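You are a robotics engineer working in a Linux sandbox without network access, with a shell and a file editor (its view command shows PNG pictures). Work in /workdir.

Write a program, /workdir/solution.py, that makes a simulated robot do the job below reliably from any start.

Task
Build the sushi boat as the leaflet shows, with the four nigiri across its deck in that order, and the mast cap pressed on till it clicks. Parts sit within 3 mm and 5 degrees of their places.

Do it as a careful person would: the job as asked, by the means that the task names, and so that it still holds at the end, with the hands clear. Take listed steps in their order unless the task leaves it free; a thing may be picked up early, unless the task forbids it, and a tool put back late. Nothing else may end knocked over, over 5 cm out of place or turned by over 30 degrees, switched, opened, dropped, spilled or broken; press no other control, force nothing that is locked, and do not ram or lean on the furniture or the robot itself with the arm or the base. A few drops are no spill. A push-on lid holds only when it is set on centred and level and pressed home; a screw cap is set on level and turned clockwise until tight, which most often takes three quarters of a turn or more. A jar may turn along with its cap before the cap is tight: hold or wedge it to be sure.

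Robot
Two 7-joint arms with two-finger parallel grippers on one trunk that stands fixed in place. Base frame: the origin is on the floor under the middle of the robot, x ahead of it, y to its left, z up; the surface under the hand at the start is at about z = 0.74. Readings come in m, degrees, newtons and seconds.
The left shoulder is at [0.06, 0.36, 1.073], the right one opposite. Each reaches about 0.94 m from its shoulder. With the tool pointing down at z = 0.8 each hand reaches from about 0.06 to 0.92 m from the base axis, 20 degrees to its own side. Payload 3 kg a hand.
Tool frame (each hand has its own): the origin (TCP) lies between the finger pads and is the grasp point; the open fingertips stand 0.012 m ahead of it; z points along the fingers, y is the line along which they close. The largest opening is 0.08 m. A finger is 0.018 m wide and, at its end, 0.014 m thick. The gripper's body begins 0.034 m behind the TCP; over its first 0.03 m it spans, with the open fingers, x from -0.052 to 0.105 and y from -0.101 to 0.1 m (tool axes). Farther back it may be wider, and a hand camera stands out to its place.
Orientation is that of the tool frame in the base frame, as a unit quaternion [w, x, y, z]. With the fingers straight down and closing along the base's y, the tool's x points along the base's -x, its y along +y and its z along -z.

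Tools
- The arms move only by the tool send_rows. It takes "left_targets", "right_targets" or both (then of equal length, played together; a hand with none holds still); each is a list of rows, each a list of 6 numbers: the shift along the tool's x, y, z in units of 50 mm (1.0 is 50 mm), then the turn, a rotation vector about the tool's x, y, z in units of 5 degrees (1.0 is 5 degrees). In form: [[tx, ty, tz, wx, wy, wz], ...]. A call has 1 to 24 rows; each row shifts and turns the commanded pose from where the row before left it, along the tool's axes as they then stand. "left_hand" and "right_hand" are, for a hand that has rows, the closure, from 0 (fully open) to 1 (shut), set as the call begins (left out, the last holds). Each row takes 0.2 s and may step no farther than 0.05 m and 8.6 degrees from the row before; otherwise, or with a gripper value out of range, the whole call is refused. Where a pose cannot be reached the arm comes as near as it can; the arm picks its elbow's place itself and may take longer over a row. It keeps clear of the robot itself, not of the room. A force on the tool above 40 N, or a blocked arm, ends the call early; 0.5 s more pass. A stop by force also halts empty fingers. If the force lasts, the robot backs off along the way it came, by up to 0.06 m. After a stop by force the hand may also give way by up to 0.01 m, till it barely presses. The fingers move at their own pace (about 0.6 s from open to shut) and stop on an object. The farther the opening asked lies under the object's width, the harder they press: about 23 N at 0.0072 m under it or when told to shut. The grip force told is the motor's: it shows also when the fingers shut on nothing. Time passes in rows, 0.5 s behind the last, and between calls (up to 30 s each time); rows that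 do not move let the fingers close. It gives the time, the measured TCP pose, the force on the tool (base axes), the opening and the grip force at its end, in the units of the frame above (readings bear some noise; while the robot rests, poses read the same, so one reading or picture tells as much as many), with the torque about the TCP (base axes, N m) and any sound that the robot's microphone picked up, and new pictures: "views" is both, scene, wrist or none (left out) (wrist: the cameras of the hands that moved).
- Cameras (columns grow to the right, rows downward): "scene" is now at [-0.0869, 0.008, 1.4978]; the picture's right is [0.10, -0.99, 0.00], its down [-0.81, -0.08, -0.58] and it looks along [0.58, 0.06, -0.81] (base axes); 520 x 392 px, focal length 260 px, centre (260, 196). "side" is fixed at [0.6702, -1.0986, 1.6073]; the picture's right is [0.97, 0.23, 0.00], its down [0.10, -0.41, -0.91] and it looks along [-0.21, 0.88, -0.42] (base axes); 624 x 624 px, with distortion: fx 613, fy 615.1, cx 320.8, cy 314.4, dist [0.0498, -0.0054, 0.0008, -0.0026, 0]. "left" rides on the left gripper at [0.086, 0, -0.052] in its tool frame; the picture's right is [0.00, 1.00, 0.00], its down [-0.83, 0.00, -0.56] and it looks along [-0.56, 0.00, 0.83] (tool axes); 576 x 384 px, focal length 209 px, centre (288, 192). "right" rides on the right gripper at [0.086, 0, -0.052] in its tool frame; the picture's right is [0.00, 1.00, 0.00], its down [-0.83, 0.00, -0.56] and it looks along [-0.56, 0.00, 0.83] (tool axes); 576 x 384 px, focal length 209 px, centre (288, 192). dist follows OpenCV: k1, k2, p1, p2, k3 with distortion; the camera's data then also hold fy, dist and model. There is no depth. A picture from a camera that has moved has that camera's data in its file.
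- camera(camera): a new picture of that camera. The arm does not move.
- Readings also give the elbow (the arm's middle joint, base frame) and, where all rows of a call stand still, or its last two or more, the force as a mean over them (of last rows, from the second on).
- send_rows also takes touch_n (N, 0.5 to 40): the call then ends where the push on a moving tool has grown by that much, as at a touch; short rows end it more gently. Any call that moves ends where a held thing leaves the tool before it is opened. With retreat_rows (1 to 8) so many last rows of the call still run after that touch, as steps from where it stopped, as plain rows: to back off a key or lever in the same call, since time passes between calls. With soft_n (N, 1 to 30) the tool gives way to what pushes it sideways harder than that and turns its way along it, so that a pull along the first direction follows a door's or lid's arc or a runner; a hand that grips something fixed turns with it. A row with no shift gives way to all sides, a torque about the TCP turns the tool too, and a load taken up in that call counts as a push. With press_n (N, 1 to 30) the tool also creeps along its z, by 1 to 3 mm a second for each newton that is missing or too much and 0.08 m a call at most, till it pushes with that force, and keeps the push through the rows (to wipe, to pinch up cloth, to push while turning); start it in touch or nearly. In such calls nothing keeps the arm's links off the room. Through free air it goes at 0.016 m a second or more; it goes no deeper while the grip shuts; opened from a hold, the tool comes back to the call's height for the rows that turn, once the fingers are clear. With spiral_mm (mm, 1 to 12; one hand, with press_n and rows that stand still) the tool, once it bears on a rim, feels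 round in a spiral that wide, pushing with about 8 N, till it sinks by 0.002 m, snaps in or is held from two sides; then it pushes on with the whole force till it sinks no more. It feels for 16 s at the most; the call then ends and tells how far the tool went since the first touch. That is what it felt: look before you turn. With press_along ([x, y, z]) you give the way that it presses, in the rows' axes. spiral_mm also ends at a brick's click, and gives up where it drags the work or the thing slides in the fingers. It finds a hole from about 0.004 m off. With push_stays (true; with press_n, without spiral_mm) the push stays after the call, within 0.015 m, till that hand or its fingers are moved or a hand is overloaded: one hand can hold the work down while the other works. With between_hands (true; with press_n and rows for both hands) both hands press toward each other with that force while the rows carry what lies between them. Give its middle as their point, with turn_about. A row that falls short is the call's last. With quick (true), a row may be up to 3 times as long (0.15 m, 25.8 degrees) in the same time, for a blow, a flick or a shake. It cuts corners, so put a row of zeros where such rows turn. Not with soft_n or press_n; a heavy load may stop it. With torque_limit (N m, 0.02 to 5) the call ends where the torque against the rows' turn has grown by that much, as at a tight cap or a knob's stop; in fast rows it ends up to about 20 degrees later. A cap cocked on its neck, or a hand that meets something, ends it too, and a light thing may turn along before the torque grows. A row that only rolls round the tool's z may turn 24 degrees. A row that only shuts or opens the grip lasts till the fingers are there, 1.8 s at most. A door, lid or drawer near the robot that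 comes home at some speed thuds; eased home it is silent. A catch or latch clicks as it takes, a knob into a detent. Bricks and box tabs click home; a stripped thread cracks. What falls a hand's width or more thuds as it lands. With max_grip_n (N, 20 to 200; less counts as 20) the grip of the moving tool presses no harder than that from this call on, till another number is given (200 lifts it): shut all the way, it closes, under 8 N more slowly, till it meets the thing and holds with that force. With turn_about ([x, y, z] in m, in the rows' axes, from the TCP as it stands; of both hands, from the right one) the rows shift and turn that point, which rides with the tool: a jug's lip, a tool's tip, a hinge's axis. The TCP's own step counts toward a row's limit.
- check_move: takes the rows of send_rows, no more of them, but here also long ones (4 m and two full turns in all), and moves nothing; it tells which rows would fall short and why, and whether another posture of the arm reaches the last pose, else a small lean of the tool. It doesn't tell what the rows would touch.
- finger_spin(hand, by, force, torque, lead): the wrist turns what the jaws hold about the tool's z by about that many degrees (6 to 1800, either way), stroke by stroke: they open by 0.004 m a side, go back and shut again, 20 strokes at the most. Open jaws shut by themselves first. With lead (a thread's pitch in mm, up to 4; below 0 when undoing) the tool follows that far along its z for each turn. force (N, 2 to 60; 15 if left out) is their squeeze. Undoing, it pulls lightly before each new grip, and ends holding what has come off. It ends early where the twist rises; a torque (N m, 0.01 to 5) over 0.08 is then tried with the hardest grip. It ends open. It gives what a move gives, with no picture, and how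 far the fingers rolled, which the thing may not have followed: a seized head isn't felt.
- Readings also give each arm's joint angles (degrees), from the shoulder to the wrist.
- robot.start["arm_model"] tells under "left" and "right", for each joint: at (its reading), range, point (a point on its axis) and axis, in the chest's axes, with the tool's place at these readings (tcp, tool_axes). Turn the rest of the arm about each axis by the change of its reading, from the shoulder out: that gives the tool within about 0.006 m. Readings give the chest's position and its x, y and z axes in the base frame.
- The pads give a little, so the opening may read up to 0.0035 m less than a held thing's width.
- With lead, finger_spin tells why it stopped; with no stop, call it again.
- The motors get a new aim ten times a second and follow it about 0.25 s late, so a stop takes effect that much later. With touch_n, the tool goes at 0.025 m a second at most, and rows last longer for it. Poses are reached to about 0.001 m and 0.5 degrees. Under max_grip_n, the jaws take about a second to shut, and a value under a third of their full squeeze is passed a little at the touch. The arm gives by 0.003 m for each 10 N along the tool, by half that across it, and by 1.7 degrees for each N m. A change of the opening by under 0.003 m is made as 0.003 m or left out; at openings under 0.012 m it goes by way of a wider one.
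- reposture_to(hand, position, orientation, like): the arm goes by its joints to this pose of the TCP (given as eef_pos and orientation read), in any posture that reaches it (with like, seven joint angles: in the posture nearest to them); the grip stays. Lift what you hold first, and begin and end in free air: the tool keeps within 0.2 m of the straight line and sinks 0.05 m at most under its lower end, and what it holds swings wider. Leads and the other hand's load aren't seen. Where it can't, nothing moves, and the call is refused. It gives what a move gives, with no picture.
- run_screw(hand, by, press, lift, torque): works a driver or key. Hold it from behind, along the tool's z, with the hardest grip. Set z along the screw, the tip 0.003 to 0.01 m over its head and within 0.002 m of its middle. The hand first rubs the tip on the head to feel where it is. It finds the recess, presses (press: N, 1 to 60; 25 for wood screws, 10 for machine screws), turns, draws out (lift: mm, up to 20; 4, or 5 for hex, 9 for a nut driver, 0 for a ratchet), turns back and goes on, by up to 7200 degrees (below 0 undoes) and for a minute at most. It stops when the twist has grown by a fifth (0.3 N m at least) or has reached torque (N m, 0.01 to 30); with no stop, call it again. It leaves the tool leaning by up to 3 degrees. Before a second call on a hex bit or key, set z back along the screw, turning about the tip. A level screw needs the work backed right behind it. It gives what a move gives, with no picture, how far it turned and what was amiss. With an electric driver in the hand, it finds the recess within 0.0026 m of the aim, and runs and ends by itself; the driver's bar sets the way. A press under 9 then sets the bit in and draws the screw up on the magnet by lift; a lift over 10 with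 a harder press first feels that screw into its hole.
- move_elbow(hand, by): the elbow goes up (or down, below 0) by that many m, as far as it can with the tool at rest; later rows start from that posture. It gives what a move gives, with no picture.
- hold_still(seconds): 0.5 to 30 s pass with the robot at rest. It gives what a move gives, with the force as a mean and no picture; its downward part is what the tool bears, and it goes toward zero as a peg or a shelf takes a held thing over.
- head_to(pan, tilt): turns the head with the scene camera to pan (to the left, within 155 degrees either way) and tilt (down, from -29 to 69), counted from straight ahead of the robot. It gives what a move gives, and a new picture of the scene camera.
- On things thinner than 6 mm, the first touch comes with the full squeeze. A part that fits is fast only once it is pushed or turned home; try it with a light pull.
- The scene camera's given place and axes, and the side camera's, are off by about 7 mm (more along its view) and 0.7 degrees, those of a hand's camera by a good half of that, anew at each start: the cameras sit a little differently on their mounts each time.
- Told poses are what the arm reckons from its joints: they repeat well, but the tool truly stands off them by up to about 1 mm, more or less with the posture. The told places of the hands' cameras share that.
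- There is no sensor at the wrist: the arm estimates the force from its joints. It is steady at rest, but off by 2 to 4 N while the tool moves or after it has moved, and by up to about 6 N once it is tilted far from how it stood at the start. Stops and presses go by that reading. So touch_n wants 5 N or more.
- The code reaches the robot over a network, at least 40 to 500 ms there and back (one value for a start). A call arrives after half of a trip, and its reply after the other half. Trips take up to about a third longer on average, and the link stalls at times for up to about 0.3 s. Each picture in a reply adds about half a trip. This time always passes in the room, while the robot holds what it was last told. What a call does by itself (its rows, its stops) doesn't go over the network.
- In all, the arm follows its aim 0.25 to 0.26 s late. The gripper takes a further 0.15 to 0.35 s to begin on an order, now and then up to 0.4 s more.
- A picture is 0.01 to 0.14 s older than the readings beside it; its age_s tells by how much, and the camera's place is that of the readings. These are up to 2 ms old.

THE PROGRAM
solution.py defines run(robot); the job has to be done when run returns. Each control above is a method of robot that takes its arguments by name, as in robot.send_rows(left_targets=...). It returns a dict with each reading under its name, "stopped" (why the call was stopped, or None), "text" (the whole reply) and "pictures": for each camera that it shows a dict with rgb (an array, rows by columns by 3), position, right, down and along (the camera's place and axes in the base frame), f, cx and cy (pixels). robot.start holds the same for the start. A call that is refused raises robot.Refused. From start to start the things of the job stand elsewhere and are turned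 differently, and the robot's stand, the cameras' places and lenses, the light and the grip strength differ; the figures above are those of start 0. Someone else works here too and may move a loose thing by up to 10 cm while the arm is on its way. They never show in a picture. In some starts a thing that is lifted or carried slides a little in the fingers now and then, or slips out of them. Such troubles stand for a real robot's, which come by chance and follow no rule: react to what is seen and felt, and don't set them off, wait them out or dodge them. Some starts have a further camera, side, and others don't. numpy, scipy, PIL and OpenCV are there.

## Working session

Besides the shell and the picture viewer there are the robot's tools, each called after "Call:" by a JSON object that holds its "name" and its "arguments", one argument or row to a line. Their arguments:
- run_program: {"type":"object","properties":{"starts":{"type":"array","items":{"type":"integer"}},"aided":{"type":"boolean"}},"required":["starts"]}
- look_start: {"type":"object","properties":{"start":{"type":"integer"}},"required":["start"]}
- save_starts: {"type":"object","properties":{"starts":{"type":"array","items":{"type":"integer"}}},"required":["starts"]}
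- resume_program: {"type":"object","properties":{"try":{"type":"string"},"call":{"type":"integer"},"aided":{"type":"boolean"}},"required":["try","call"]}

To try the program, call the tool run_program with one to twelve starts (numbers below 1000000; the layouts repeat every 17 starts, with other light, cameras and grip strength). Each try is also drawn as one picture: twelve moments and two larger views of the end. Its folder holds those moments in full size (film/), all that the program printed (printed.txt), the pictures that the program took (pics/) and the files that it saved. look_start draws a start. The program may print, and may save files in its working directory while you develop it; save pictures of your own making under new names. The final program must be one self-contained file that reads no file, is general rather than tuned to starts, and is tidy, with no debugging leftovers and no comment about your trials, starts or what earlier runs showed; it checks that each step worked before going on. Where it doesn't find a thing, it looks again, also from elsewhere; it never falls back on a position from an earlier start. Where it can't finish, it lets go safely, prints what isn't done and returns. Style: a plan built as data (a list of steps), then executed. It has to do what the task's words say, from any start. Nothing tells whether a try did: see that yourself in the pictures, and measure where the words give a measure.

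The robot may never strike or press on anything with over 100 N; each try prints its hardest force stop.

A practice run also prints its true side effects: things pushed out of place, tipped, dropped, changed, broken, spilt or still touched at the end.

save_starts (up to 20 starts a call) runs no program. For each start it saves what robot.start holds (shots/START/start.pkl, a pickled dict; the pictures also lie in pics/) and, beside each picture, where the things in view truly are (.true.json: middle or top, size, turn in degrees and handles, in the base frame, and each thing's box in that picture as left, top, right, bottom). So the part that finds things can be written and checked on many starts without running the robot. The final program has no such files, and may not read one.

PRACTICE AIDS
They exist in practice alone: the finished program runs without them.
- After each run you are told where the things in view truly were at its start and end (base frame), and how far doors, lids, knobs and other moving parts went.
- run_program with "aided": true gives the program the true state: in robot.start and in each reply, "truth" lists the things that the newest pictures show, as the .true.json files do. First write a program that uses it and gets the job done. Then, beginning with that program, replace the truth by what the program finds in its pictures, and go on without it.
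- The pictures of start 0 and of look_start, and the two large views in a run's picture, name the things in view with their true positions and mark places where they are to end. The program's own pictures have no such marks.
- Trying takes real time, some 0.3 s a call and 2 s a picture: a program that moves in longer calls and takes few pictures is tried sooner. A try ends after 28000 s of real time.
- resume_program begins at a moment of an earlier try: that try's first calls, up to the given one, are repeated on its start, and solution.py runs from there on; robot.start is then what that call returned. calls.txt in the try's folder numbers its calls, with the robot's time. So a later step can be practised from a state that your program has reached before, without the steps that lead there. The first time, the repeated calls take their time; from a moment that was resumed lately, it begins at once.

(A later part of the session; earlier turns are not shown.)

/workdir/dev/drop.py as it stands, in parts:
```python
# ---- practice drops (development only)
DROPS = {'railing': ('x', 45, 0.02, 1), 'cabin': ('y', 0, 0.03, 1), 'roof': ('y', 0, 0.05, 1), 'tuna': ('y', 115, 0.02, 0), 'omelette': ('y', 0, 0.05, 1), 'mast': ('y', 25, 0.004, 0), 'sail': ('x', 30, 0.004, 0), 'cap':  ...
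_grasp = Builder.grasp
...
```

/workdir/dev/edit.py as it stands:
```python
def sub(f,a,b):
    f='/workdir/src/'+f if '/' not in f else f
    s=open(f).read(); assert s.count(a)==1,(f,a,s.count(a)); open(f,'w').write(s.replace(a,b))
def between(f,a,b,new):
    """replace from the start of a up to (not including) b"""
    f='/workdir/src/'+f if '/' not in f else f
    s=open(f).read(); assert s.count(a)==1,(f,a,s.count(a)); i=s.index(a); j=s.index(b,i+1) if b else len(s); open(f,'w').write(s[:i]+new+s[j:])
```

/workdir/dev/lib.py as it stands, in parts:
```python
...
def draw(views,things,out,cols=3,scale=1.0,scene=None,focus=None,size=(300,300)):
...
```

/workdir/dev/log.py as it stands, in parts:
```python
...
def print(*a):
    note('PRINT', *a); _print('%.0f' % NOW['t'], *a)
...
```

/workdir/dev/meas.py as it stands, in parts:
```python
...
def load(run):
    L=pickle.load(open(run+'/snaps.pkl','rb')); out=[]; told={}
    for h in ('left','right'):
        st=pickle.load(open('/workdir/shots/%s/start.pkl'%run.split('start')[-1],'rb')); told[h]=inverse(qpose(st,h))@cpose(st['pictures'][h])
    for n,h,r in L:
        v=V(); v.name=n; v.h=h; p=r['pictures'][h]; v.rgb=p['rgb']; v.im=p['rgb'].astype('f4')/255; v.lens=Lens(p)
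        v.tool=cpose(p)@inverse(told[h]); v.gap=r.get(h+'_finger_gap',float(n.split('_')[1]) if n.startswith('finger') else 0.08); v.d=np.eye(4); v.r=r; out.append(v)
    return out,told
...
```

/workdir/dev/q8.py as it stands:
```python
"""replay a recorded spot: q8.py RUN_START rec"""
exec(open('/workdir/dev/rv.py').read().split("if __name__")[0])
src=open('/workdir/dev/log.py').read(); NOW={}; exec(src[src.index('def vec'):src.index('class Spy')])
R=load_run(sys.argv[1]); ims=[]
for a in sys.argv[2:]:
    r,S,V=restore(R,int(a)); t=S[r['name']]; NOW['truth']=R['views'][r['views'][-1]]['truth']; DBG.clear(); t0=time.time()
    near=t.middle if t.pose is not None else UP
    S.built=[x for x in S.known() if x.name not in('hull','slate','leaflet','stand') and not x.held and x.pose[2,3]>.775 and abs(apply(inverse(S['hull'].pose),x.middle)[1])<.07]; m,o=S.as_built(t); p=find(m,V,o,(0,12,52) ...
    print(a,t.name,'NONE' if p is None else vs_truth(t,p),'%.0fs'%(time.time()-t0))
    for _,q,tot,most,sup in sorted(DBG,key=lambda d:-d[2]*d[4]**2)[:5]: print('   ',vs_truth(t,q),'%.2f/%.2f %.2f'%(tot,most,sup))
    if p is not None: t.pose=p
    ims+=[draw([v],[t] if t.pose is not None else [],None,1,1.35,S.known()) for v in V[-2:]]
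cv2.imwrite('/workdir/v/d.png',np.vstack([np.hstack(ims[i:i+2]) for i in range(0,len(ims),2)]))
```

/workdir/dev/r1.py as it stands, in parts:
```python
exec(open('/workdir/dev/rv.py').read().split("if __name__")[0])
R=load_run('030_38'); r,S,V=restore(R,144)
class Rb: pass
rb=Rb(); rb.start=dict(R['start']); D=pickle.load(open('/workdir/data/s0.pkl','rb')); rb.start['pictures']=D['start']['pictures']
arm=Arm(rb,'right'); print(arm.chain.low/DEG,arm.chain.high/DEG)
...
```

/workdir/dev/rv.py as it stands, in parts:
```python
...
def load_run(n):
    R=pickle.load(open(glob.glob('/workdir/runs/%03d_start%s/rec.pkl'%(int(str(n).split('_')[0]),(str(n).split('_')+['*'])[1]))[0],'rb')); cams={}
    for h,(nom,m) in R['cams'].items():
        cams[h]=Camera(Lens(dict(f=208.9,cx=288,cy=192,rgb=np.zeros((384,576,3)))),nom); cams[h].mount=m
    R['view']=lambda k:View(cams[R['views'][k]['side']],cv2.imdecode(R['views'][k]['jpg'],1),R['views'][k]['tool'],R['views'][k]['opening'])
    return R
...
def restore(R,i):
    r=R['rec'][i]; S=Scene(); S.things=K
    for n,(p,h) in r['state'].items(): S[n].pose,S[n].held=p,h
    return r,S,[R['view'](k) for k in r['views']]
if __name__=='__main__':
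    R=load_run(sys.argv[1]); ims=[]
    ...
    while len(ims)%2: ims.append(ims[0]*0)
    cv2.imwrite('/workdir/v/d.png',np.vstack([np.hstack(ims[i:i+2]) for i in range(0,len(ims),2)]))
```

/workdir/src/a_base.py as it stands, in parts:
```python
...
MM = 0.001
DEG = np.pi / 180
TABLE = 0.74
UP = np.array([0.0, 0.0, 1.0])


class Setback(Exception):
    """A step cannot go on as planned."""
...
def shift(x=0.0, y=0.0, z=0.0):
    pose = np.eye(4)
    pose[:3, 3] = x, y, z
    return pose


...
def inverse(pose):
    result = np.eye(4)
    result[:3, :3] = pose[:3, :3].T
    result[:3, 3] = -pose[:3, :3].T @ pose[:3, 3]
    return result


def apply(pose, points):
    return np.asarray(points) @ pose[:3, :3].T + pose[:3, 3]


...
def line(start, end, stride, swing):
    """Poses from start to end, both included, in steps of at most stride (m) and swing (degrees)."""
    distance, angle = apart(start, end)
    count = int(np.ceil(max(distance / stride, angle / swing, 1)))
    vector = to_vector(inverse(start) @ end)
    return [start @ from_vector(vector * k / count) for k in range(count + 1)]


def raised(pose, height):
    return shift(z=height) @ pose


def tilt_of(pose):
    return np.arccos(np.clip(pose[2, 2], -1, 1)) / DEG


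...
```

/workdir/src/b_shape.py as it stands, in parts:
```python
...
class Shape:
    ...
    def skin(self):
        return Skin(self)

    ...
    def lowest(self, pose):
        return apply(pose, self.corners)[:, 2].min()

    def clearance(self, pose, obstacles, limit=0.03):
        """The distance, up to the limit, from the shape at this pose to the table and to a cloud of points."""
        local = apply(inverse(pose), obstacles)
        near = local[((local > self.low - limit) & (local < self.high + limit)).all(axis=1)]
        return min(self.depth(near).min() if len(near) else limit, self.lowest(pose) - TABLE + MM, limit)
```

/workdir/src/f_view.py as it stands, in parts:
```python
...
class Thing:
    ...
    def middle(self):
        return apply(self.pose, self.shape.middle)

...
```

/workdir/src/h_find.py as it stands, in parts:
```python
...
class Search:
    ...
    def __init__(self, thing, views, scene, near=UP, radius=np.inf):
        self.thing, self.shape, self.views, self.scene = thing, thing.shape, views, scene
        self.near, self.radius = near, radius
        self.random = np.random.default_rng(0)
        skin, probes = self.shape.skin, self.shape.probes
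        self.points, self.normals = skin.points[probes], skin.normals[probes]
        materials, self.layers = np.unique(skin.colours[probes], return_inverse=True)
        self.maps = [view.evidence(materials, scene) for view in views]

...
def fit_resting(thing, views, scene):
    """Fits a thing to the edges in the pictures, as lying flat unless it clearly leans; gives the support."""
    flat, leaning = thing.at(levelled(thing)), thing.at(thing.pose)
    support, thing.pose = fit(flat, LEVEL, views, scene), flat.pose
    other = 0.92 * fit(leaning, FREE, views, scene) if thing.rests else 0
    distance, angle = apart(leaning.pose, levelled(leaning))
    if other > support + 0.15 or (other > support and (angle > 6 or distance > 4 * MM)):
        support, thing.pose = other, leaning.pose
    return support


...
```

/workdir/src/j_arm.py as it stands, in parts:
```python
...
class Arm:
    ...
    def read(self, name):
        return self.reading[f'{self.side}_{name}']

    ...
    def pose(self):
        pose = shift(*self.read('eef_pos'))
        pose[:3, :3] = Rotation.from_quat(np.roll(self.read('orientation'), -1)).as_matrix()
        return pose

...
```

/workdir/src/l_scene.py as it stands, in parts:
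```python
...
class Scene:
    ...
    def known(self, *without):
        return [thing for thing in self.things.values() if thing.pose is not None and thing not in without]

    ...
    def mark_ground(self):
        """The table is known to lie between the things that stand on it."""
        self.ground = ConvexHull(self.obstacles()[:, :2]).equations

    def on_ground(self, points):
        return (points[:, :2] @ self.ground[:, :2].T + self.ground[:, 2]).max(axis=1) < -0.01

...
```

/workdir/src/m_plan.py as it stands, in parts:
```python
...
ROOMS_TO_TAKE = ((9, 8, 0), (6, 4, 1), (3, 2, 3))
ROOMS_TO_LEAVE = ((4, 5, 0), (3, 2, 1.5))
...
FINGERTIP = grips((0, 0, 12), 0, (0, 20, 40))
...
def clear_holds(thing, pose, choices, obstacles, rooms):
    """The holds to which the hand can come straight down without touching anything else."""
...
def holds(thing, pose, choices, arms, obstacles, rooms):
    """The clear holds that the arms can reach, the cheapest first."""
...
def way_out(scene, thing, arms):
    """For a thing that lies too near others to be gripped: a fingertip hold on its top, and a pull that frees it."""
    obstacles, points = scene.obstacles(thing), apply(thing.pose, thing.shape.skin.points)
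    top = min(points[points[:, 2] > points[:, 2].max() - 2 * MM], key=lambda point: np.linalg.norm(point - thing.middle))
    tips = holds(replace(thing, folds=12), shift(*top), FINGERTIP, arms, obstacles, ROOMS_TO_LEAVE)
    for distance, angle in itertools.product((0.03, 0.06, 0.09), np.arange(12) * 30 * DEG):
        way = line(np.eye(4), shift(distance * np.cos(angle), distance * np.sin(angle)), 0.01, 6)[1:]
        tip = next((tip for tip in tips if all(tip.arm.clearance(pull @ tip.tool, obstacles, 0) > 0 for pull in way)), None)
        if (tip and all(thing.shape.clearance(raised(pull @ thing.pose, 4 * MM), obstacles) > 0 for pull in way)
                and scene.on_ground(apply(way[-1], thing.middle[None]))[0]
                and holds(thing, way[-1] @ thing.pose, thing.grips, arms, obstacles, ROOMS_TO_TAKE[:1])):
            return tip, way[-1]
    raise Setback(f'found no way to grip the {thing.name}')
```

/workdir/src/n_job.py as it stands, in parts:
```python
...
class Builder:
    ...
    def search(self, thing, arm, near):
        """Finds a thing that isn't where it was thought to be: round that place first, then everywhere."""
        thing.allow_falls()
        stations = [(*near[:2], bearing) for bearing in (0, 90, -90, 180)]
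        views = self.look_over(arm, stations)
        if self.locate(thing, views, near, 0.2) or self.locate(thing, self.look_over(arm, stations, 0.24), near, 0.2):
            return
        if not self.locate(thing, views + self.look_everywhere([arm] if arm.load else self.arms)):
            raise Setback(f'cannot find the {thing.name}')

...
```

Call:
{"name": "run_program", "arguments": {
  "starts": [3,7,16],
  "aided": true
}}

```text
start 3: the program ran to its end; ended at 710 s after 287 calls; force stops 0; side effects: none; picture: runs/035_start3/film.png
truly, at the start (base frame, m): boat hull middle [0.573, 0.102, 0.782], turned -87.0 degrees; bamboo deck middle [0.415, 0.094, 0.754], turned -93.0 degrees; boat cabin middle [0.535, 0.434, 0.763], turned 68.0 degrees; cabin roof middle [0.566, 0.584, 0.756], turned 101.0 degrees; boat railing middle [0.334, -0.179, 0.752], turned -95.0 degrees; boat railing middle [0.443, -0.124, 0.752], turned -102.0 degrees; boat mast middle [0.525, -0.235, 0.834], turned -90.0 degrees; boat sail middle [0.61, -0.197, 0.809], turned -90.0 degrees; tuna nigiri middle [0.416, 0.559, 0.753], turned -83.0 degrees; omelette nigiri middle [0.639, 0.437, 0.753], turned -18.0 degrees; prawn nigiri middle [0.376, 0.362, 0.765], turned -20.0 degrees; mackerel nigiri middle [0.64, 0.512, 0.753], turned 120.0 degrees; mast cap middle [0.705, -0.161, 0.749], turned 54.0 degrees; sushi slate middle [0.388, 0.406, 0.746], turned -94.0 degrees
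truly, at the end (base frame, m): boat hull middle [0.573, 0.102, 0.782], turned -87.0 degrees; bamboo deck middle [0.57, 0.148, 0.794], turned -86.0 degrees; boat cabin middle [0.535, 0.434, 0.763], turned 68.0 degrees; cabin roof middle [0.566, 0.584, 0.756], turned 101.0 degrees; boat railing middle [0.334, -0.179, 0.752], turned -95.0 degrees; boat railing middle [0.485, 0.188, 0.746], turned -96.0 degrees; boat mast middle [0.525, -0.235, 0.834], turned -90.0 degrees; boat sail middle [0.61, -0.197, 0.809], turned -90.0 degrees; tuna nigiri middle [0.416, 0.559, 0.753], turned -83.0 degrees; omelette nigiri middle [0.639, 0.437, 0.753], turned -18.0 degrees; prawn nigiri middle [0.376, 0.362, 0.765], turned -20.0 degrees; mackerel nigiri middle [0.64, 0.512, 0.753], turned 120.0 degrees; mast cap middle [0.705, -0.161, 0.749], turned 54.0 degrees; sushi slate middle [0.388, 0.406, 0.746], turned -94.0 degrees
249 Setback: practice drop of railing
284 moved: railing 154 at 284.4
315 moved: railing 15 at 315.4
315 Setback: found no way to grip the railing
348 Setback: found no way to grip the railing
380 Setback: found no way to grip the railing
413 Setback: found no way to grip the railing
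445 Setback: found no way to grip the railing
477 Setback: found no way to grip the railing
509 Setback: found no way to grip the railing
541 Setback: found no way to grip the railing
573 Setback: found no way to grip the railing
605 Setback: found no way to grip the railing
637 Setback: found no way to grip the railing
668 Setback: found no way to grip the railing
701 Setback: found no way to grip the railing
701 Stopped: found no way to grip the railing. Not done: build in railing, build in other railing, build in cabin, build in roof, build in tuna, build in omelette, build in prawn, build in mackerel, build in mast, build in sail, build in cap, press home cap
cpu 117 s, 91 pictures

start 7: the program ran to its end; ended at 2474 s after 1200 calls; force stops 0; side effects: none; picture: runs/035_start7/film.png
truly, at the start (base frame, m): boat hull middle [0.592, 0.037, 0.782], turned -95.0 degrees; bamboo deck middle [0.394, 0.028, 0.754], turned -89.0 degrees; boat cabin middle [0.712, 0.322, 0.763], turned 161.0 degrees; cabin roof middle [0.554, 0.405, 0.756], turned -81.0 degrees; boat railing middle [0.388, -0.2, 0.752], turned 94.0 degrees; boat railing middle [0.528, -0.424, 0.752], turned -133.0 degrees; boat mast middle [0.525, -0.335, 0.834], turned -90.0 degrees; boat sail middle [0.61, -0.297, 0.809], turned -90.0 degrees; tuna nigiri middle [0.579, 0.495, 0.753], turned -65.0 degrees; omelette nigiri middle [0.395, 0.384, 0.765], turned -79.0 degrees; prawn nigiri middle [0.401, 0.464, 0.753], turned 57.0 degrees; mackerel nigiri middle [0.356, 0.234, 0.753], turned -150.0 degrees; mast cap middle [0.57, -0.225, 0.749], turned 80.0 degrees; sushi slate middle [0.412, 0.299, 0.746], turned -79.0 degrees; sushi boat leaflet middle [0.848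, 0.056, 0.873], turned -92.0 degrees
truly, at the end (base frame, m): boat hull middle [0.592, 0.037, 0.782], turned -95.0 degrees; bamboo deck middle [0.596, 0.083, 0.794], turned 85.0 degrees; boat cabin middle [0.608, 0.23, 0.815], turned -95.0 degrees; cabin roof middle [0.608, 0.23, 0.846], turned -5.0 degrees; boat railing middle [0.657, 0.077, 0.804], turned 85.0 degrees; boat railing middle [0.535, 0.088, 0.804], turned -95.0 degrees; boat mast middle [0.582, -0.076, 0.87], turned 85.0 degrees; boat sail middle [0.583, -0.076, 0.903], turned -95.0 degrees; tuna nigiri middle [0.602, 0.152, 0.805], turned -95.0 degrees; omelette nigiri middle [0.597, 0.107, 0.805], turned 85.0 degrees; prawn nigiri middle [0.594, 0.06, 0.805], turned 86.0 degrees; mackerel nigiri middle [0.59, 0.014, 0.805], turned 85.0 degrees; mast cap middle [0.582, -0.076, 0.965], turned -130.0 degrees; sushi slate middle [0.412, 0.299, 0.746], turned -79.0 degrees
231 Setback: stopped (right hand): the held thing left the tool; the commanded pose is now the measured one
265 moved: railing 41 at 265.2
326 moved: railing 68 at 326.1
631 Setback: practice drop of cabin
656 moved: cabin 226 at 655.6
826 Setback: practice drop of roof
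851 moved: roof 231 at 850.9
1091 Setback: practice drop of omelette
1115 moved: omelette 133 at 1114.9
1514 Setback: stopped (right hand): the held thing left the tool; the commanded pose is now the measured one
1667 moved: mast 121 at 1666.8
1845 Setback: practice drop of sail
1881 moved: sail 275 at 1881.2
2144 Setback: practice drop of cap
2169 moved: cap 352 at 2168.6
cpu 307 s, 331 pictures

start 16: the program ran to its end; ended at 635 s after 285 calls; force stops 0; side effects: none; picture: runs/035_start16/film.png
truly, at the start (base frame, m): boat hull middle [0.66, 0.058, 0.782], turned -91.0 degrees; bamboo deck middle [0.507, 0.054, 0.754], turned -93.0 degrees; boat cabin middle [0.645, 0.353, 0.763], turned -103.0 degrees; cabin roof middle [0.656, 0.501, 0.756], turned 88.0 degrees; boat railing middle [0.78, -0.374, 0.752], turned -145.0 degrees; boat railing middle [0.455, -0.21, 0.752], turned 108.0 degrees; boat mast middle [0.625, -0.285, 0.834], turned -90.0 degrees; boat sail middle [0.71, -0.247, 0.809], turned -90.0 degrees; tuna nigiri middle [0.523, 0.423, 0.765], turned 35.0 degrees; omelette nigiri middle [0.781, 0.236, 0.753], turned 4.0 degrees; prawn nigiri middle [0.433, 0.315, 0.753], turned -14.0 degrees; mackerel nigiri middle [0.732, 0.394, 0.753], turned 81.0 degrees; mast cap middle [0.55, -0.321, 0.749], turned -48.0 degrees; sushi slate middle [0.516, 0.405, 0.746], turned -91.0 degrees
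truly, at the end (base frame, m): boat hull middle [0.66, 0.058, 0.782], turned -91.0 degrees; bamboo deck middle [0.66, 0.104, 0.794], turned -91.0 degrees; boat cabin middle [0.645, 0.353, 0.763], turned -103.0 degrees; cabin roof middle [0.656, 0.501, 0.756], turned 88.0 degrees; boat railing middle [0.78, -0.374, 0.752], turned -145.0 degrees; boat railing middle [0.572, 0.064, 0.746], turned -93.0 degrees; boat mast middle [0.625, -0.285, 0.834], turned -90.0 degrees; boat sail middle [0.71, -0.247, 0.809], turned -90.0 degrees; tuna nigiri middle [0.523, 0.423, 0.765], turned 35.0 degrees; omelette nigiri middle [0.781, 0.236, 0.753], turned 4.0 degrees; prawn nigiri middle [0.433, 0.315, 0.753], turned -14.0 degrees; mackerel nigiri middle [0.732, 0.394, 0.753], turned 81.0 degrees; mast cap middle [0.55, -0.321, 0.749], turned -48.0 degrees; sushi slate middle [0.516, 0.405, 0.746], turned -91.0 degrees
219 Setback: practice drop of railing
245 moved: railing 161 at 244.6
277 Setback: found no way to grip the railing
306 Setback: found no way to grip the railing
336 Setback: found no way to grip the railing
365 Setback: found no way to grip the railing
394 Setback: found no way to grip the railing
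424 Setback: found no way to grip the railing
453 Setback: found no way to grip the railing
481 Setback: found no way to grip the railing
510 Setback: found no way to grip the railing
539 Setback: found no way to grip the railing
568 Setback: found no way to grip the railing
597 Setback: found no way to grip the railing
626 Setback: found no way to grip the railing
626 Stopped: found no way to grip the railing. Not done: build in railing, build in other railing, build in cabin, build in roof, build in tuna, build in omelette, build in prawn, build in mackerel, build in mast, build in sail, build in cap, press home cap
cpu 121 s, 90 pictures
```

```bash
cd /workdir && export OMP_NUM_THREADS=1 OPENBLAS_NUM_THREADS=1 && egrep "DEV|PULL|HAND|handed|PARK|NOT|spot .* 4 views" runs/035_start7/log.txt | cut -c1-130 | head -40; egrep "spot .* 4 views" runs/035_start3/log.txt runs/035_start16/log.txt -m3 | cut -c1-150; cat > /tmp/t.py <<'EOF'
exec(open('/workdir/dev/rv.py').read().split("if __name__")[0])
class Rb: pass
def arms_of(R):
    rb=Rb(); rb.start=dict(R['start']); rb.start['pictures']=pickle.load(open('/workdir/data/s0.pkl','rb'))['start']['pictures']
    return [Arm(rb,h) for h in ('left','right')]
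ims=[]
for run in ('35_3','35_16'):
    R=load_run(run); i=len(R['rec'])-1; r,S,V=restore(R,i); t=S['railing']; t.pose=r['result'][0]; S.mark_ground(); arms=arms_of(R); scene=S; thing=t
    obstacles, points = scene.obstacles(thing), apply(thing.pose, thing.shape.skin.points)
    top = min(points[points[:, 2] > points[:, 2].max() - 2 * MM], key=lambda point: np.linalg.norm(point - thing.middle))
    tips = holds(replace(thing, folds=12), shift(*top), FINGERTIP, arms, obstacles, ROOMS_TO_LEAVE); print(run,len(tips),apply(inverse(S['hull'].pose),top))
    for distance, angle in itertools.product((0.06,), np.arange(12) * 30 * DEG):
        way = line(np.eye(4), shift(distance * np.cos(angle), distance * np.sin(angle)), 0.01, 6)[1:]
        tip = next((tip for tip in tips if all(tip.arm.clearance(pull @ tip.tool, obstacles, 0) > 0 for pull in way)), None)
        print(round(angle/DEG),bool(tip),all(thing.shape.clearance(raised(pull @ thing.pose, 4 * MM), obstacles) > 0 for pull in way),scene.on_ground(apply(way[-1], thing.middle[None]))[0],len(holds(thing, way[-1] @ thing.pose, thing.grips, arms, obstacles, ROOMS_TO_TAKE[:1])),end=' | ')
    ims+=[draw([v],[t],None,1,1.0,S.known()) for v in V[:2]]
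cv2.imwrite('/workdir/v/d.png',np.vstack([np.hstack(ims[:2]),np.hstack(ims[2:4])]))
EOF
python /tmp/t.py
```

```text
 265.2  #27 spot railing 4 views ratio1.09 sup0.72 moved41 err[-0.0 0.6 -0.2] yaw-0.4 tilt90/90
 326.1  #29 spot railing 4 views ratio1.07 sup0.60 moved68 err[1.3 -2.0 -0.2] yaw-0.3 tilt90/90
 360.1 HAND OVER railing left call 158
 396.9   handed ('railing', '[0.4 0.7 -2.1 -0.0 -0.3 0.6]', 'err[0.7 1.5 -0.8] yaw-0.9 tilt52/52')
 396.9 PARK railing
 626.5 DEV DROP cabin 0.06
 821.7 DEV DROP roof 0.04
 996.5 DEV no drop tuna
1086.6 DEV DROP omelette 0.04
1163.4 PARK omelette
1547.0  #134 spot mast 4 views NOT FOUND
1575.2  #136 spot mast 2 views NOT FOUND
1840.5 DEV DROP sail 0
1881.2  #153 spot sail 4 views ratio0.92 sup0.70 moved275 err[0.4 1.0 -0.2] yaw-0.4 tilt90/90
1927.6 HAND OVER sail left call 945
1967.3   handed ('sail', '[2.2 0.8 -2.7 -0.5 5.6 0.4]', 'err[-0.4 1.5 0.4] yaw-0.7 tilt52/52')
2088.0  #171 spot cap 4 views ratio1.06 sup0.39 moved6 err[1.5 0.8 0.2] yaw16.2 tilt85/85
2139.5 DEV DROP cap 0.04
2223.2 PARK cap
runs/035_start3/log.txt: 284.4  #27 spot railing 4 views ratio0.70 sup0.33 moved154 err[3.1 -0.1 14.9] yaw-0.0 tilt22/90
runs/035_start3/log.txt: 315.4  #28 spot railing 4 views ratio0.92 sup0.58 moved15 err[-0.2 1.3 0.1] yaw-0.1 tilt90/90
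runs/035_start3/log.txt: 347.8  #29 spot railing 4 views ratio0.97 sup0.61 moved0 err[-0.2 1.1 0.1] yaw-0.1 tilt90/90
runs/035_start16/log.txt: 277.2  #28 spot railing 4 views ratio1.08 sup0.57 moved6 err[-0.4 0.9 0.2] yaw0.3 tilt90/90
runs/035_start16/log.txt: 306.3  #29 spot railing 4 views ratio1.11 sup0.47 moved3 err[3.0 1.1 -0.0] yaw-2.4 tilt90/90
runs/035_start16/log.txt: 335.6  #30 spot railing 4 views ratio1.05 sup0.51 moved4 err[-0.5 0.8 0.2] yaw0.5 tilt90/90
35_3 0 [-0.05 -0.08 -0.04]
0 False False True 0 | 30 False False True 0 | 60 False False True 0 | 90 False False True 0 | 120 False False True 0 | 150 False False True 0 | 180 False False True 0 | 210 False False True 0 | 240 False False True 0 | 270 False False True 0 | 300 False False True 0 | 330 False False True 0 | 35_16 0 [ 0.04 -0.08 -0.04]
0 False False True 0 | 30 False False True 0 | 60 False False True 0 | 90 False False True 0 | 120 False False True 0 | 150 False False True 0 | 180 False False True 0 | 210 False False True 0 | 240 False False True 0 | 270 False False True 0 | 300 False False True 0 | 330 False False True 0 | 
```

View /workdir/v/d.png

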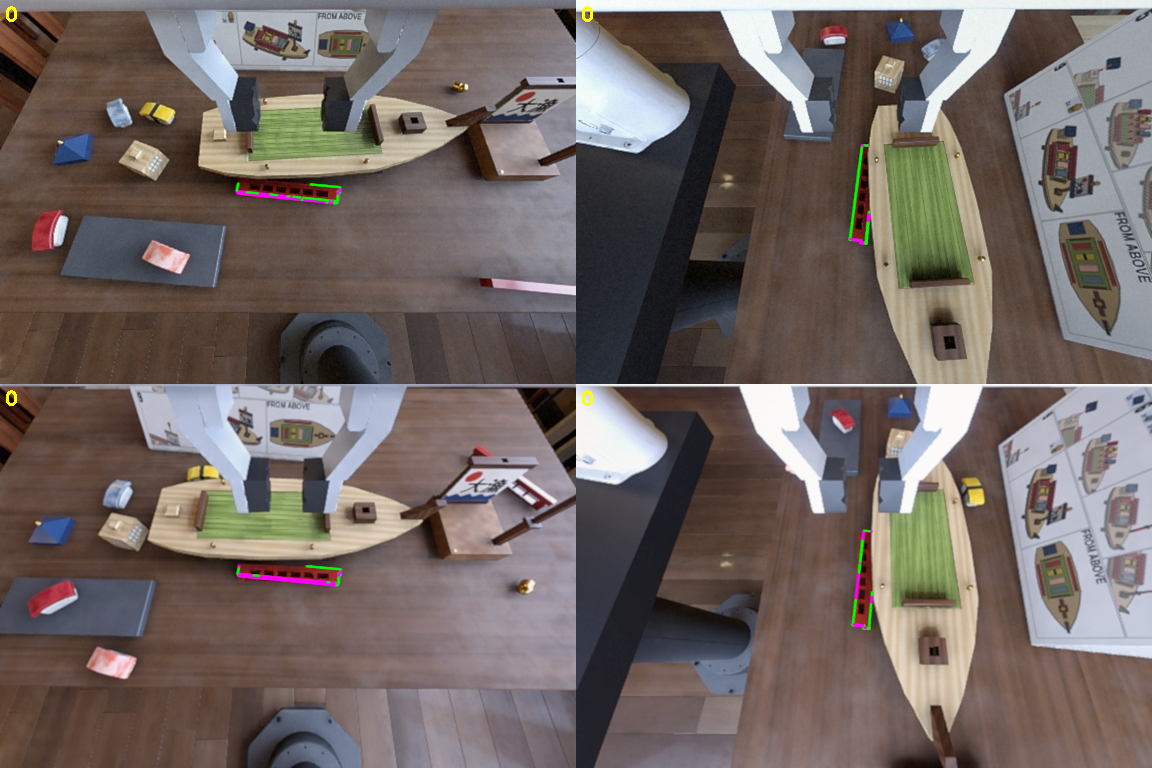

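```bash
cd /workdir && export OMP_NUM_THREADS=1 OPENBLAS_NUM_THREADS=1 && awk '$1>260 && $1<335' runs/035_start7/log.txt | cut -c1-140; awk '$1>2020 && $1<2100' runs/035_start7/log.txt | cut -c1-140;  cat > /tmp/e5.py <<'EOF'
exec(open('dev/edit.py').read())
between('m_plan.py','''    top = min(points[''','''    raise Setback(f'found no way to grip''','''    top = points[points[:, 2] > points[:, 2].max() - 2 * MM]
    room = np.minimum(cKDTree(obstacles[:, :2]).query(top[:, :2])[0], 0.03)
    point = top[np.argmax(room - 0.3 * np.linalg.norm(top - thing.middle, axis=1))]
    tips = holds(replace(thing, folds=12), shift(*point), FINGERTIP, arms, obstacles, ROOMS_TO_LEAVE)
    tightest = min(thing.shape.clearance(raised(thing.pose, 4 * MM), obstacles), 0)
    for distance, angle in itertools.product((0.03, 0.06, 0.09), np.arange(12) * 30 * DEG):
        way = line(np.eye(4), shift(distance * np.cos(angle), distance * np.sin(angle)), 0.01, 6)[1:]
        tip = next((tip for tip in tips if all(tip.arm.clearance(pull @ tip.tool, obstacles, 0, 1) > 0 for pull in way)), None)
        if (tip and all(thing.shape.clearance(raised(pull @ thing.pose, 4 * MM), obstacles) > tightest for pull in way)
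                and scene.on_ground(apply(way[-1], thing.middle[None]))[0]
                and holds(thing, way[-1] @ thing.pose, thing.grips, arms, obstacles, ROOMS_TO_TAKE[:1])):
            return tip, way[-1]
''')
EOF
python /tmp/e5.py; cat > /tmp/t.py <<'EOF'
exec(open('/workdir/dev/rv.py').read().split("if __name__")[0])
class Rb: pass
def arms_of(R):
    rb=Rb(); rb.start=dict(R['start']); rb.start['pictures']=pickle.load(open('/workdir/data/s0.pkl','rb'))['start']['pictures']
    return [Arm(rb,h) for h in ('left','right')]
for run in ('35_3','35_16'):
    R=load_run(run); i=len(R['rec'])-1; r,S,V=restore(R,i); t=S['railing']; t.pose=r['result'][0]; S.mark_ground(); arms=arms_of(R); t0=time.time()
    tip,pull=way_out(S,t,arms); print(tip.arm.side,180-tilt_of(tip.tool),pull[:3,3],apply(inverse(S['hull'].pose),tip.pose[:3,3])*1000,time.time()-t0)
EOF
python /tmp/t.py
```

```text
 265.2  #27 spot railing 4 views ratio1.09 sup0.72 moved41 err[-0.0 0.6 -0.2] yaw-0.4 tilt90/90
 265.2 PRINT moved: railing 41 at 265.2
 265.2 APPROACH railing left cost3.7 w25 open37 lean0 [-70.0 -7.5 12.5] call 119
 291.6  #28 spot railing 3 views ratio0.30 sup0.71 moved2 err[-45.8 47.5 -0.1] yaw0.7 tilt90/90
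 291.6   shows False v41 0.03 col-0.074
 291.6 SEARCH railing
 326.1  #29 spot railing 4 views ratio1.07 sup0.60 moved68 err[1.3 -2.0 -0.2] yaw-0.3 tilt90/90
 326.1 PRINT moved: railing 68 at 326.1
 326.1 APPROACH railing left cost6.1 w25 open31 lean0 [-35.0 -7.5 12.5] call 142
2026.1  #167 hull  0.89>0.88  [-0.0 -0.1 0.7 0.0 -0.0 -0.0] err[-0.7 1.1 0.7] yaw0.0 tilt0/0
2026.1  #168 mast  0.31>0.32  [0.0 -0.3 -0.2 0.0 0.2 -0.0] err[-0.9 1.4 0.4] yaw-0.3 tilt0/0
2026.1  #169 sail  0.43>0.61  [0.8 0.1 -0.7 0.4 -0.1 -0.2] err[-1.1 0.6 -0.9] yaw-0.5 tilt0/0
2026.1   shows True v277 0.61 col0.038
2026.1 IN PLACE sail
2026.1 APPROACH cap right cost5.1 w18 open30 lean10 [-6.8 0.0 15.8] call 992
2050.4  #170 spot cap 3 views ratio0.90 sup0.39 moved6 err[-0.1 -0.1 -5.1] yaw23.2 tilt83/85
2050.4 SEARCH cap
2088.0  #171 spot cap 4 views ratio1.06 sup0.39 moved6 err[1.5 0.8 0.2] yaw16.2 tilt85/85
2088.0 APPROACH cap right cost5.1 w18 open30 lean10 [-6.3 0.0 15.7] call 1013Traceback (most recent call last):
  File "/tmp/t.py", line 8, in <module>
    tip,pull=way_out(S,t,arms); print(tip.arm.side,180-tilt_of(tip.tool),pull[:3,3],apply(inverse(S['hull'].pose),tip.pose[:3,3])*1000,time.time()-t0)
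             ~~~~~~~^^^^^^^^^^
  File "/workdir/src/m_plan.py", line 168, in way_out
    raise Setback(f'found no way to grip the {thing.name}')
Setback: found no way to grip the railing
```

```bash
cd /workdir && export OMP_NUM_THREADS=1 OPENBLAS_NUM_THREADS=1 && cat >> /tmp/t.py <<'EOF'
EOF
python - <<'EOF'
s=open('/tmp/t.py').read().split("    tip,pull=way_out")[0]
s+='''    scene=S; thing=t
    obstacles, points = scene.obstacles(thing), apply(thing.pose, thing.shape.skin.points)
    top = points[points[:, 2] > points[:, 2].max() - 2 * MM]
    room = np.minimum(cKDTree(obstacles[:, :2]).query(top[:, :2])[0], 0.03)
    point = top[np.argmax(room - 0.3 * np.linalg.norm(top - thing.middle, axis=1))]
    print(apply(inverse(S['hull'].pose),point)*1000)
    ch=list(clear_holds(replace(thing, folds=12), shift(*point), FINGERTIP, obstacles, ROOMS_TO_LEAVE)); print(len(ch))
    tips = holds(replace(thing, folds=12), shift(*point), FINGERTIP, arms, obstacles, ROOMS_TO_LEAVE); print(len(tips))
    tightest = min(thing.shape.clearance(raised(thing.pose, 4 * MM), obstacles), 0); print(tightest*1000)
    for distance, angle in itertools.product((0.06,), np.arange(12) * 30 * DEG):
        way = line(np.eye(4), shift(distance * np.cos(angle), distance * np.sin(angle)), 0.01, 6)[1:]
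        tip = next((tip for tip in tips if all(tip.arm.clearance(pull @ tip.tool, obstacles, 0,1) > 0 for pull in way)), None)
        print(round(angle/DEG),bool(tip),all(thing.shape.clearance(raised(pull @ thing.pose, 4 * MM), obstacles) > tightest for pull in way),len(holds(thing, way[-1] @ thing.pose, thing.grips, arms, obstacles, ROOMS_TO_TAKE[:1])),end=' | ')
'''
exec(s)
EOF
```

```text
[-40.2  -95.89 -40.05]
6
12
-3.8478555794313056
0 False False 0 | 30 False False 0 | 60 False False 0 | 90 True False 0 | 120 True True 0 | 150 True True 0 | 180 True True 0 | 210 True True 0 | 240 True True 0 | 270 True False 0 | 300 False False 0 | 330 False False 0 | [ 46.87 -96.9  -40.17]
6
12
-3.7961557013028515
0 False False 0 | 30 False False 0 | 60 False False 0 | 90 True False 0 | 120 True False 0 | 150 True True 0 | 180 True True 0 | 210 True True 0 | 240 True False 0 | 270 True False 0 | 300 False False 0 | 330 False False 0 | 
```

```bash
cd /workdir && export OMP_NUM_THREADS=1 OPENBLAS_NUM_THREADS=1 && cat > /tmp/e5.py <<'EOF'
exec(open('dev/edit.py').read())
sub('m_plan.py','itertools.product((0.03, 0.06, 0.09), np.arange(12)','itertools.product((0.03, 0.06, 0.09, 0.12, 0.15), np.arange(12)')
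sub('m_plan.py','arms, obstacles, ROOMS_TO_TAKE[:1])):','arms, obstacles, ROOMS_TO_TAKE[:2])):')
sub('h_find.py','''    if other > support + 0.15 or (other > support and (angle > 6 or distance > 4 * MM)):
''','''    clearly = other > support + (0 if angle > 6 or distance > 4 * MM else 0.15)
    if clearly and thing.shape.lowest(leaning.pose) > TABLE - 4 * MM:
''')
sub('/workdir/dev/drop.py',"DROPS = {'railing': ('x', 45, 0.02, 1), 'cabin': ('y', 0, 0.03, 1), 'roof': ('y', 0, 0.05, 1), 'tuna': ('y', 115, 0.02, 0), 'omelette': ('y', 0, 0.05, 1), 'mast': ('y', 25, 0.004, 0), 'sail': ('x', 30, 0.004, 0), 'cap': ('y', 0, 0.05, 1)}",
"DROPS = {'railing': ('x', 45, 0.02, 1), 'tuna': ('y', 110, 0.05, 0), 'prawn': ('y', 100, 0.08, 0), 'mast': ('y', 25, 0.004, 0)}")
EOF
python /tmp/e5.py; cat > /tmp/t.py <<'EOF'
exec(open('/workdir/dev/rv.py').read().split("if __name__")[0])
class Rb: pass
def arms_of(R):
    rb=Rb(); rb.start=dict(R['start']); rb.start['pictures']=pickle.load(open('/workdir/data/s0.pkl','rb'))['start']['pictures']
    return [Arm(rb,h) for h in ('left','right')]
for run in ('35_3','35_16'):
    R=load_run(run); i=len(R['rec'])-1; r,S,V=restore(R,i); t=S['railing']; t.pose=r['result'][0]; S.mark_ground(); arms=arms_of(R); t0=time.time()
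    tip,pull=way_out(S,t,arms); print(tip.arm.side,180-tilt_of(tip.tool),pull[:3,3],apply(inverse(S['hull'].pose),tip.pose[:3,3])*1000,time.time()-t0)
R=load_run('35_7'); ims=[]
r,S,V=restore(R,134); print([t for k in r['views'] for t in R['views'][k]['truth'] if 'boat mast' in t['name']][:1], r['args'])
V=V+restore(R,136)[2]
ims=[np.ascontiguousarray((255*(v.rgb[::-1,::-1,::-1]/255.)**.8).astype('u1')) for v in V]
cv2.imwrite('/workdir/v/d.png',np.vstack([np.hstack(ims[:2]),np.hstack(ims[2:4]),np.hstack(ims[4:6])]))
EOF
python /tmp/t.py; python dev/q8.py 35_7 134 136 2>&1 | head; python /tmp/t.py >/dev/null
```

```text
left 0.0 [-0.09  0.    0.  ] [-40.2  -95.89 -40.05] 1.3437328338623047
right 0.0 [-0.09  0.    0.  ] [ 46.87 -96.9  -40.17] 1.2837166786193848
[{'name': 'boat mast', 'centre': [0.438, -0.335, 0.75], 'size': [0.018, 0.018, 0.181], 'yaw': -171.0, 'tilt': 88, 'foot_top_z': [0.737, 0.762]}] ((0, 12, 52), array([ 0.52, -0.43,  0.86]), 0.2)
134 mast err[1.3 0.8 -0.7] yaw2.7 tilt88/88 9s
    err[1.3 0.9 -0.6] yaw-0.5 tilt88/88 0.16/0.77 0.39
    err[1.3 0.8 -0.7] yaw2.7 tilt88/88 0.16/0.77 0.39
    err[1.3 0.6 -0.6] yaw3.0 tilt88/88 0.15/0.77 0.39
    err[1.4 0.6 -0.5] yaw2.2 tilt88/88 0.15/0.77 0.38
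    err[71.5 87.0 1.9] yaw-43.2 tilt96/88 -0.04/0.72 0.10
136 mast NONE 5s
    err[-52.1 -130.5 19.6] yaw22.0 tilt76/88 0.27/0.45 0.06
    err[-46.2 -128.8 23.7] yaw17.5 tilt72/88 0.22/0.47 0.04
    err[-45.1 -132.2 25.6] yaw31.4 tilt74/88 0.11/0.46 0.05
```

View /workdir/v/d.png

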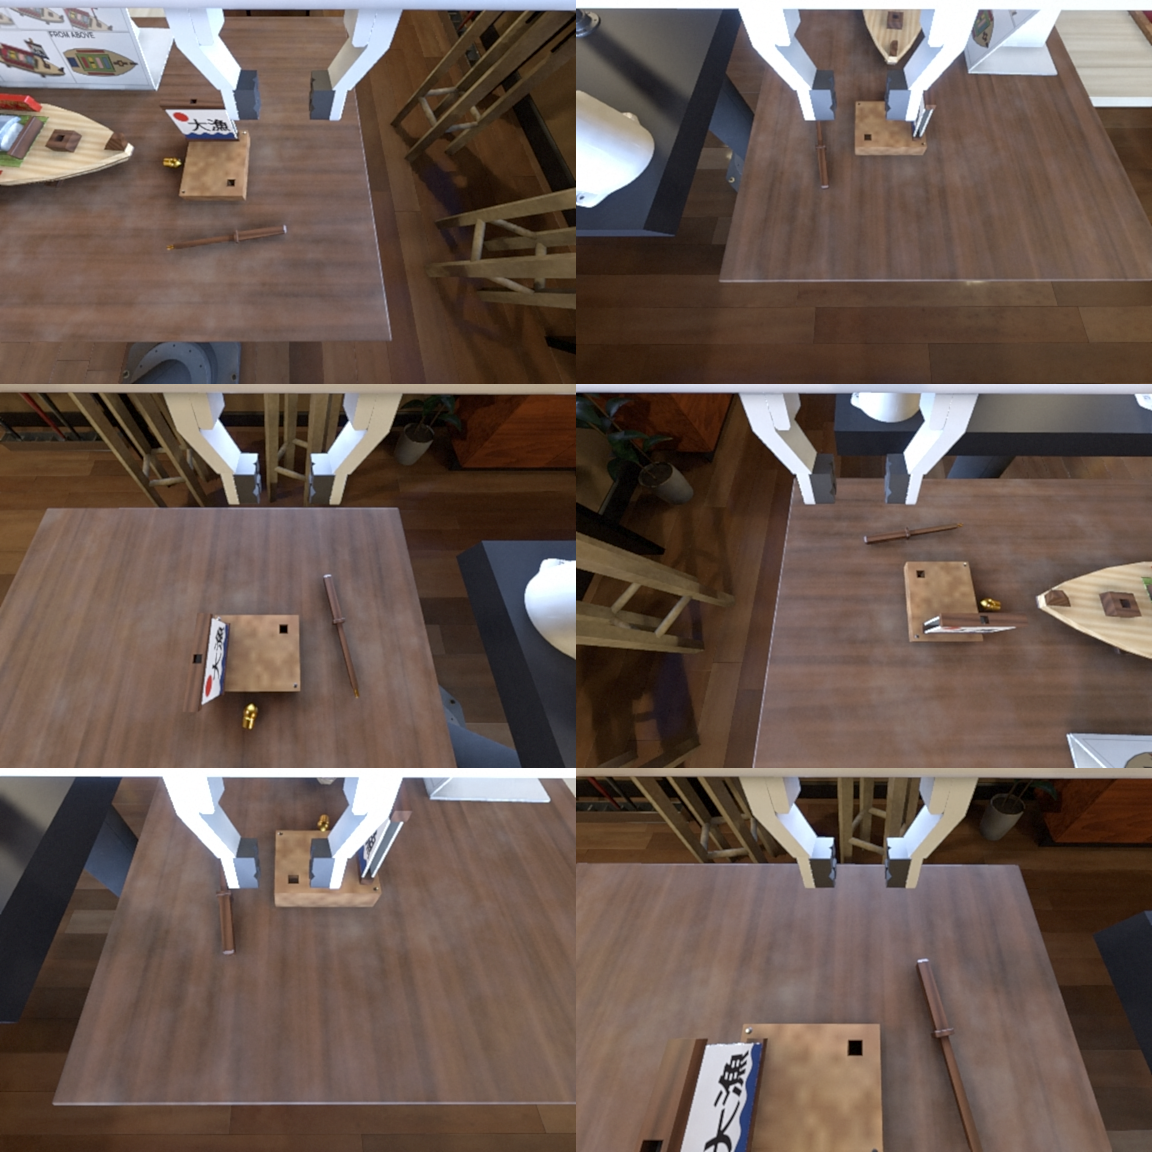

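```bash
cd /workdir && cat > /tmp/e5.py <<'EOF'
exec(open('dev/edit.py').read())
sub('a_base.py','''UP = np.array([0.0, 0.0, 1.0])
''','''UP = np.array([0.0, 0.0, 1.0])
RANDOM = np.random.default_rng(0)
''')
s=open('src/h_find.py').read()
s=s.replace("        self.random = np.random.default_rng(0)\n","").replace('self.random','RANDOM'); open('src/h_find.py','w').write(s)
sub('n_job.py','''        stations = [(*near[:2], bearing) for bearing in (0, 90, -90, 180)]
''','''        stations = [(*near[:2], bearing) for bearing in RANDOM.uniform(-45, 45) + np.array([-90, 0, 90, 180])]
''')
EOF
python /tmp/e5.py; cat dev/log.py dev/drop.py > /tmp/ld.py; bash dev/build.sh /tmp/ld.py; cp solution.py keep/dev_036.py
```

```text
2253 solution.py
```

Call:
{"name": "run_program", "arguments": {
  "starts": [3,16],
  "aided": true
}}

```text
start 3: the program ran to its end; ended at 2937 s after 1040 calls; force stops 0; side effects: none; picture: runs/036_start3/film.png
truly, at the start (base frame, m): boat hull middle [0.573, 0.102, 0.782], turned -87.0 degrees; bamboo deck middle [0.415, 0.094, 0.754], turned -93.0 degrees; boat cabin middle [0.535, 0.434, 0.763], turned 68.0 degrees; cabin roof middle [0.566, 0.584, 0.756], turned 101.0 degrees; boat railing middle [0.334, -0.179, 0.752], turned -95.0 degrees; boat railing middle [0.443, -0.124, 0.752], turned -102.0 degrees; boat mast middle [0.525, -0.235, 0.834], turned -90.0 degrees; boat sail middle [0.61, -0.197, 0.809], turned -90.0 degrees; tuna nigiri middle [0.416, 0.559, 0.753], turned -83.0 degrees; omelette nigiri middle [0.639, 0.437, 0.753], turned -18.0 degrees; prawn nigiri middle [0.376, 0.362, 0.765], turned -20.0 degrees; mackerel nigiri middle [0.64, 0.512, 0.753], turned 120.0 degrees; mast cap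 middle [0.705, -0.161, 0.749], turned 54.0 degrees; sushi slate middle [0.388, 0.406, 0.746], turned -94.0 degrees
truly, at the end (base frame, m): 
242 Setback: practice drop of railing
415 Setback: cannot find the railing
618 Setback: cannot find the railing
821 Setback: cannot find the railing
1028 Setback: cannot find the railing
1238 Setback: cannot find the railing
1445 Setback: cannot find the railing
1648 Setback: cannot find the railing
1860 Setback: cannot find the railing
2084 Setback: cannot find the railing
2288 Setback: cannot find the railing
2497 Setback: cannot find the railing
2700 Setback: cannot find the railing
2906 Setback: cannot find the railing
2906 Stopped: cannot find the railing. Not done: build in railing, build in other railing, build in cabin, build in roof, build in tuna, build in omelette, build in prawn, build in mackerel, build in mast, build in sail, build in cap, press home cap
cpu 863 s, 328 pictures

start 16: the program ran to its end; ended at 1282 s after 554 calls; force stops 0; side effects: none; picture: runs/036_start16/film.png
truly, at the start (base frame, m): boat hull middle [0.66, 0.058, 0.782], turned -91.0 degrees; bamboo deck middle [0.507, 0.054, 0.754], turned -93.0 degrees; boat cabin middle [0.645, 0.353, 0.763], turned -103.0 degrees; cabin roof middle [0.656, 0.501, 0.756], turned 88.0 degrees; boat railing middle [0.78, -0.374, 0.752], turned -145.0 degrees; boat railing middle [0.455, -0.21, 0.752], turned 108.0 degrees; boat mast middle [0.625, -0.285, 0.834], turned -90.0 degrees; boat sail middle [0.71, -0.247, 0.809], turned -90.0 degrees; tuna nigiri middle [0.523, 0.423, 0.765], turned 35.0 degrees; omelette nigiri middle [0.781, 0.236, 0.753], turned 4.0 degrees; prawn nigiri middle [0.433, 0.315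, 0.753], turned -14.0 degrees; mackerel nigiri middle [0.732, 0.394, 0.753], turned 81.0 degrees; mast cap middle [0.55, -0.321, 0.749], turned -48.0 degrees; sushi slate middle [0.516, 0.405, 0.746], turned -91.0 degrees
truly, at the end (base frame, m): boat hull middle [0.66, 0.058, 0.782], turned -91.0 degrees; bamboo deck middle [0.66, 0.104, 0.794], turned -91.0 degrees; boat cabin middle [0.645, 0.353, 0.763], turned -103.0 degrees; cabin roof middle [0.656, 0.501, 0.756], turned 88.0 degrees; boat railing middle [0.78, -0.374, 0.752], turned -145.0 degrees; boat railing middle [0.466, 0.01, 0.752], turned 90.0 degrees; boat mast middle [0.625, -0.285, 0.834], turned -90.0 degrees; boat sail middle [0.71, -0.247, 0.809], turned -90.0 degrees; tuna nigiri middle [0.523, 0.423, 0.765], turned 35.0 degrees; omelette nigiri middle [0.781, 0.236, 0.753], turned 4.0 degrees; prawn nigiri middle [0.433, 0.315, 0.753], turned -14.0 degrees; mackerel nigiri middle [0.732, 0.394, 0.753], turned 81.0 degrees; mast cap middle [0.55, -0.321, 0.749], turned -48.0 degrees; sushi slate middle [0.516, 0.405, 0.746], turned -91.0 degrees
225 Setback: practice drop of railing
251 moved: railing 164 at 250.6
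337 moved: railing 91 at 337.4
426 moved: railing 91 at 426.2
505 moved: railing 92 at 505.0
541 moved: railing 33 at 541.0
577 moved: railing 42 at 577.1
664 moved: railing 91 at 664.1
759 moved: railing 91 at 758.8
793 Setback: found no way to grip the railing
883 moved: railing 91 at 882.6
977 moved: railing 91 at 977.3
1058 moved: railing 89 at 1058.5
1276 Stopped: too many tries. Not done: build in railing, build in other railing, build in cabin, build in roof, build in tuna, build in omelette, build in prawn, build in mackerel, build in mast, build in sail, build in cap, press home cap
cpu 191 s, 132 pictures
```

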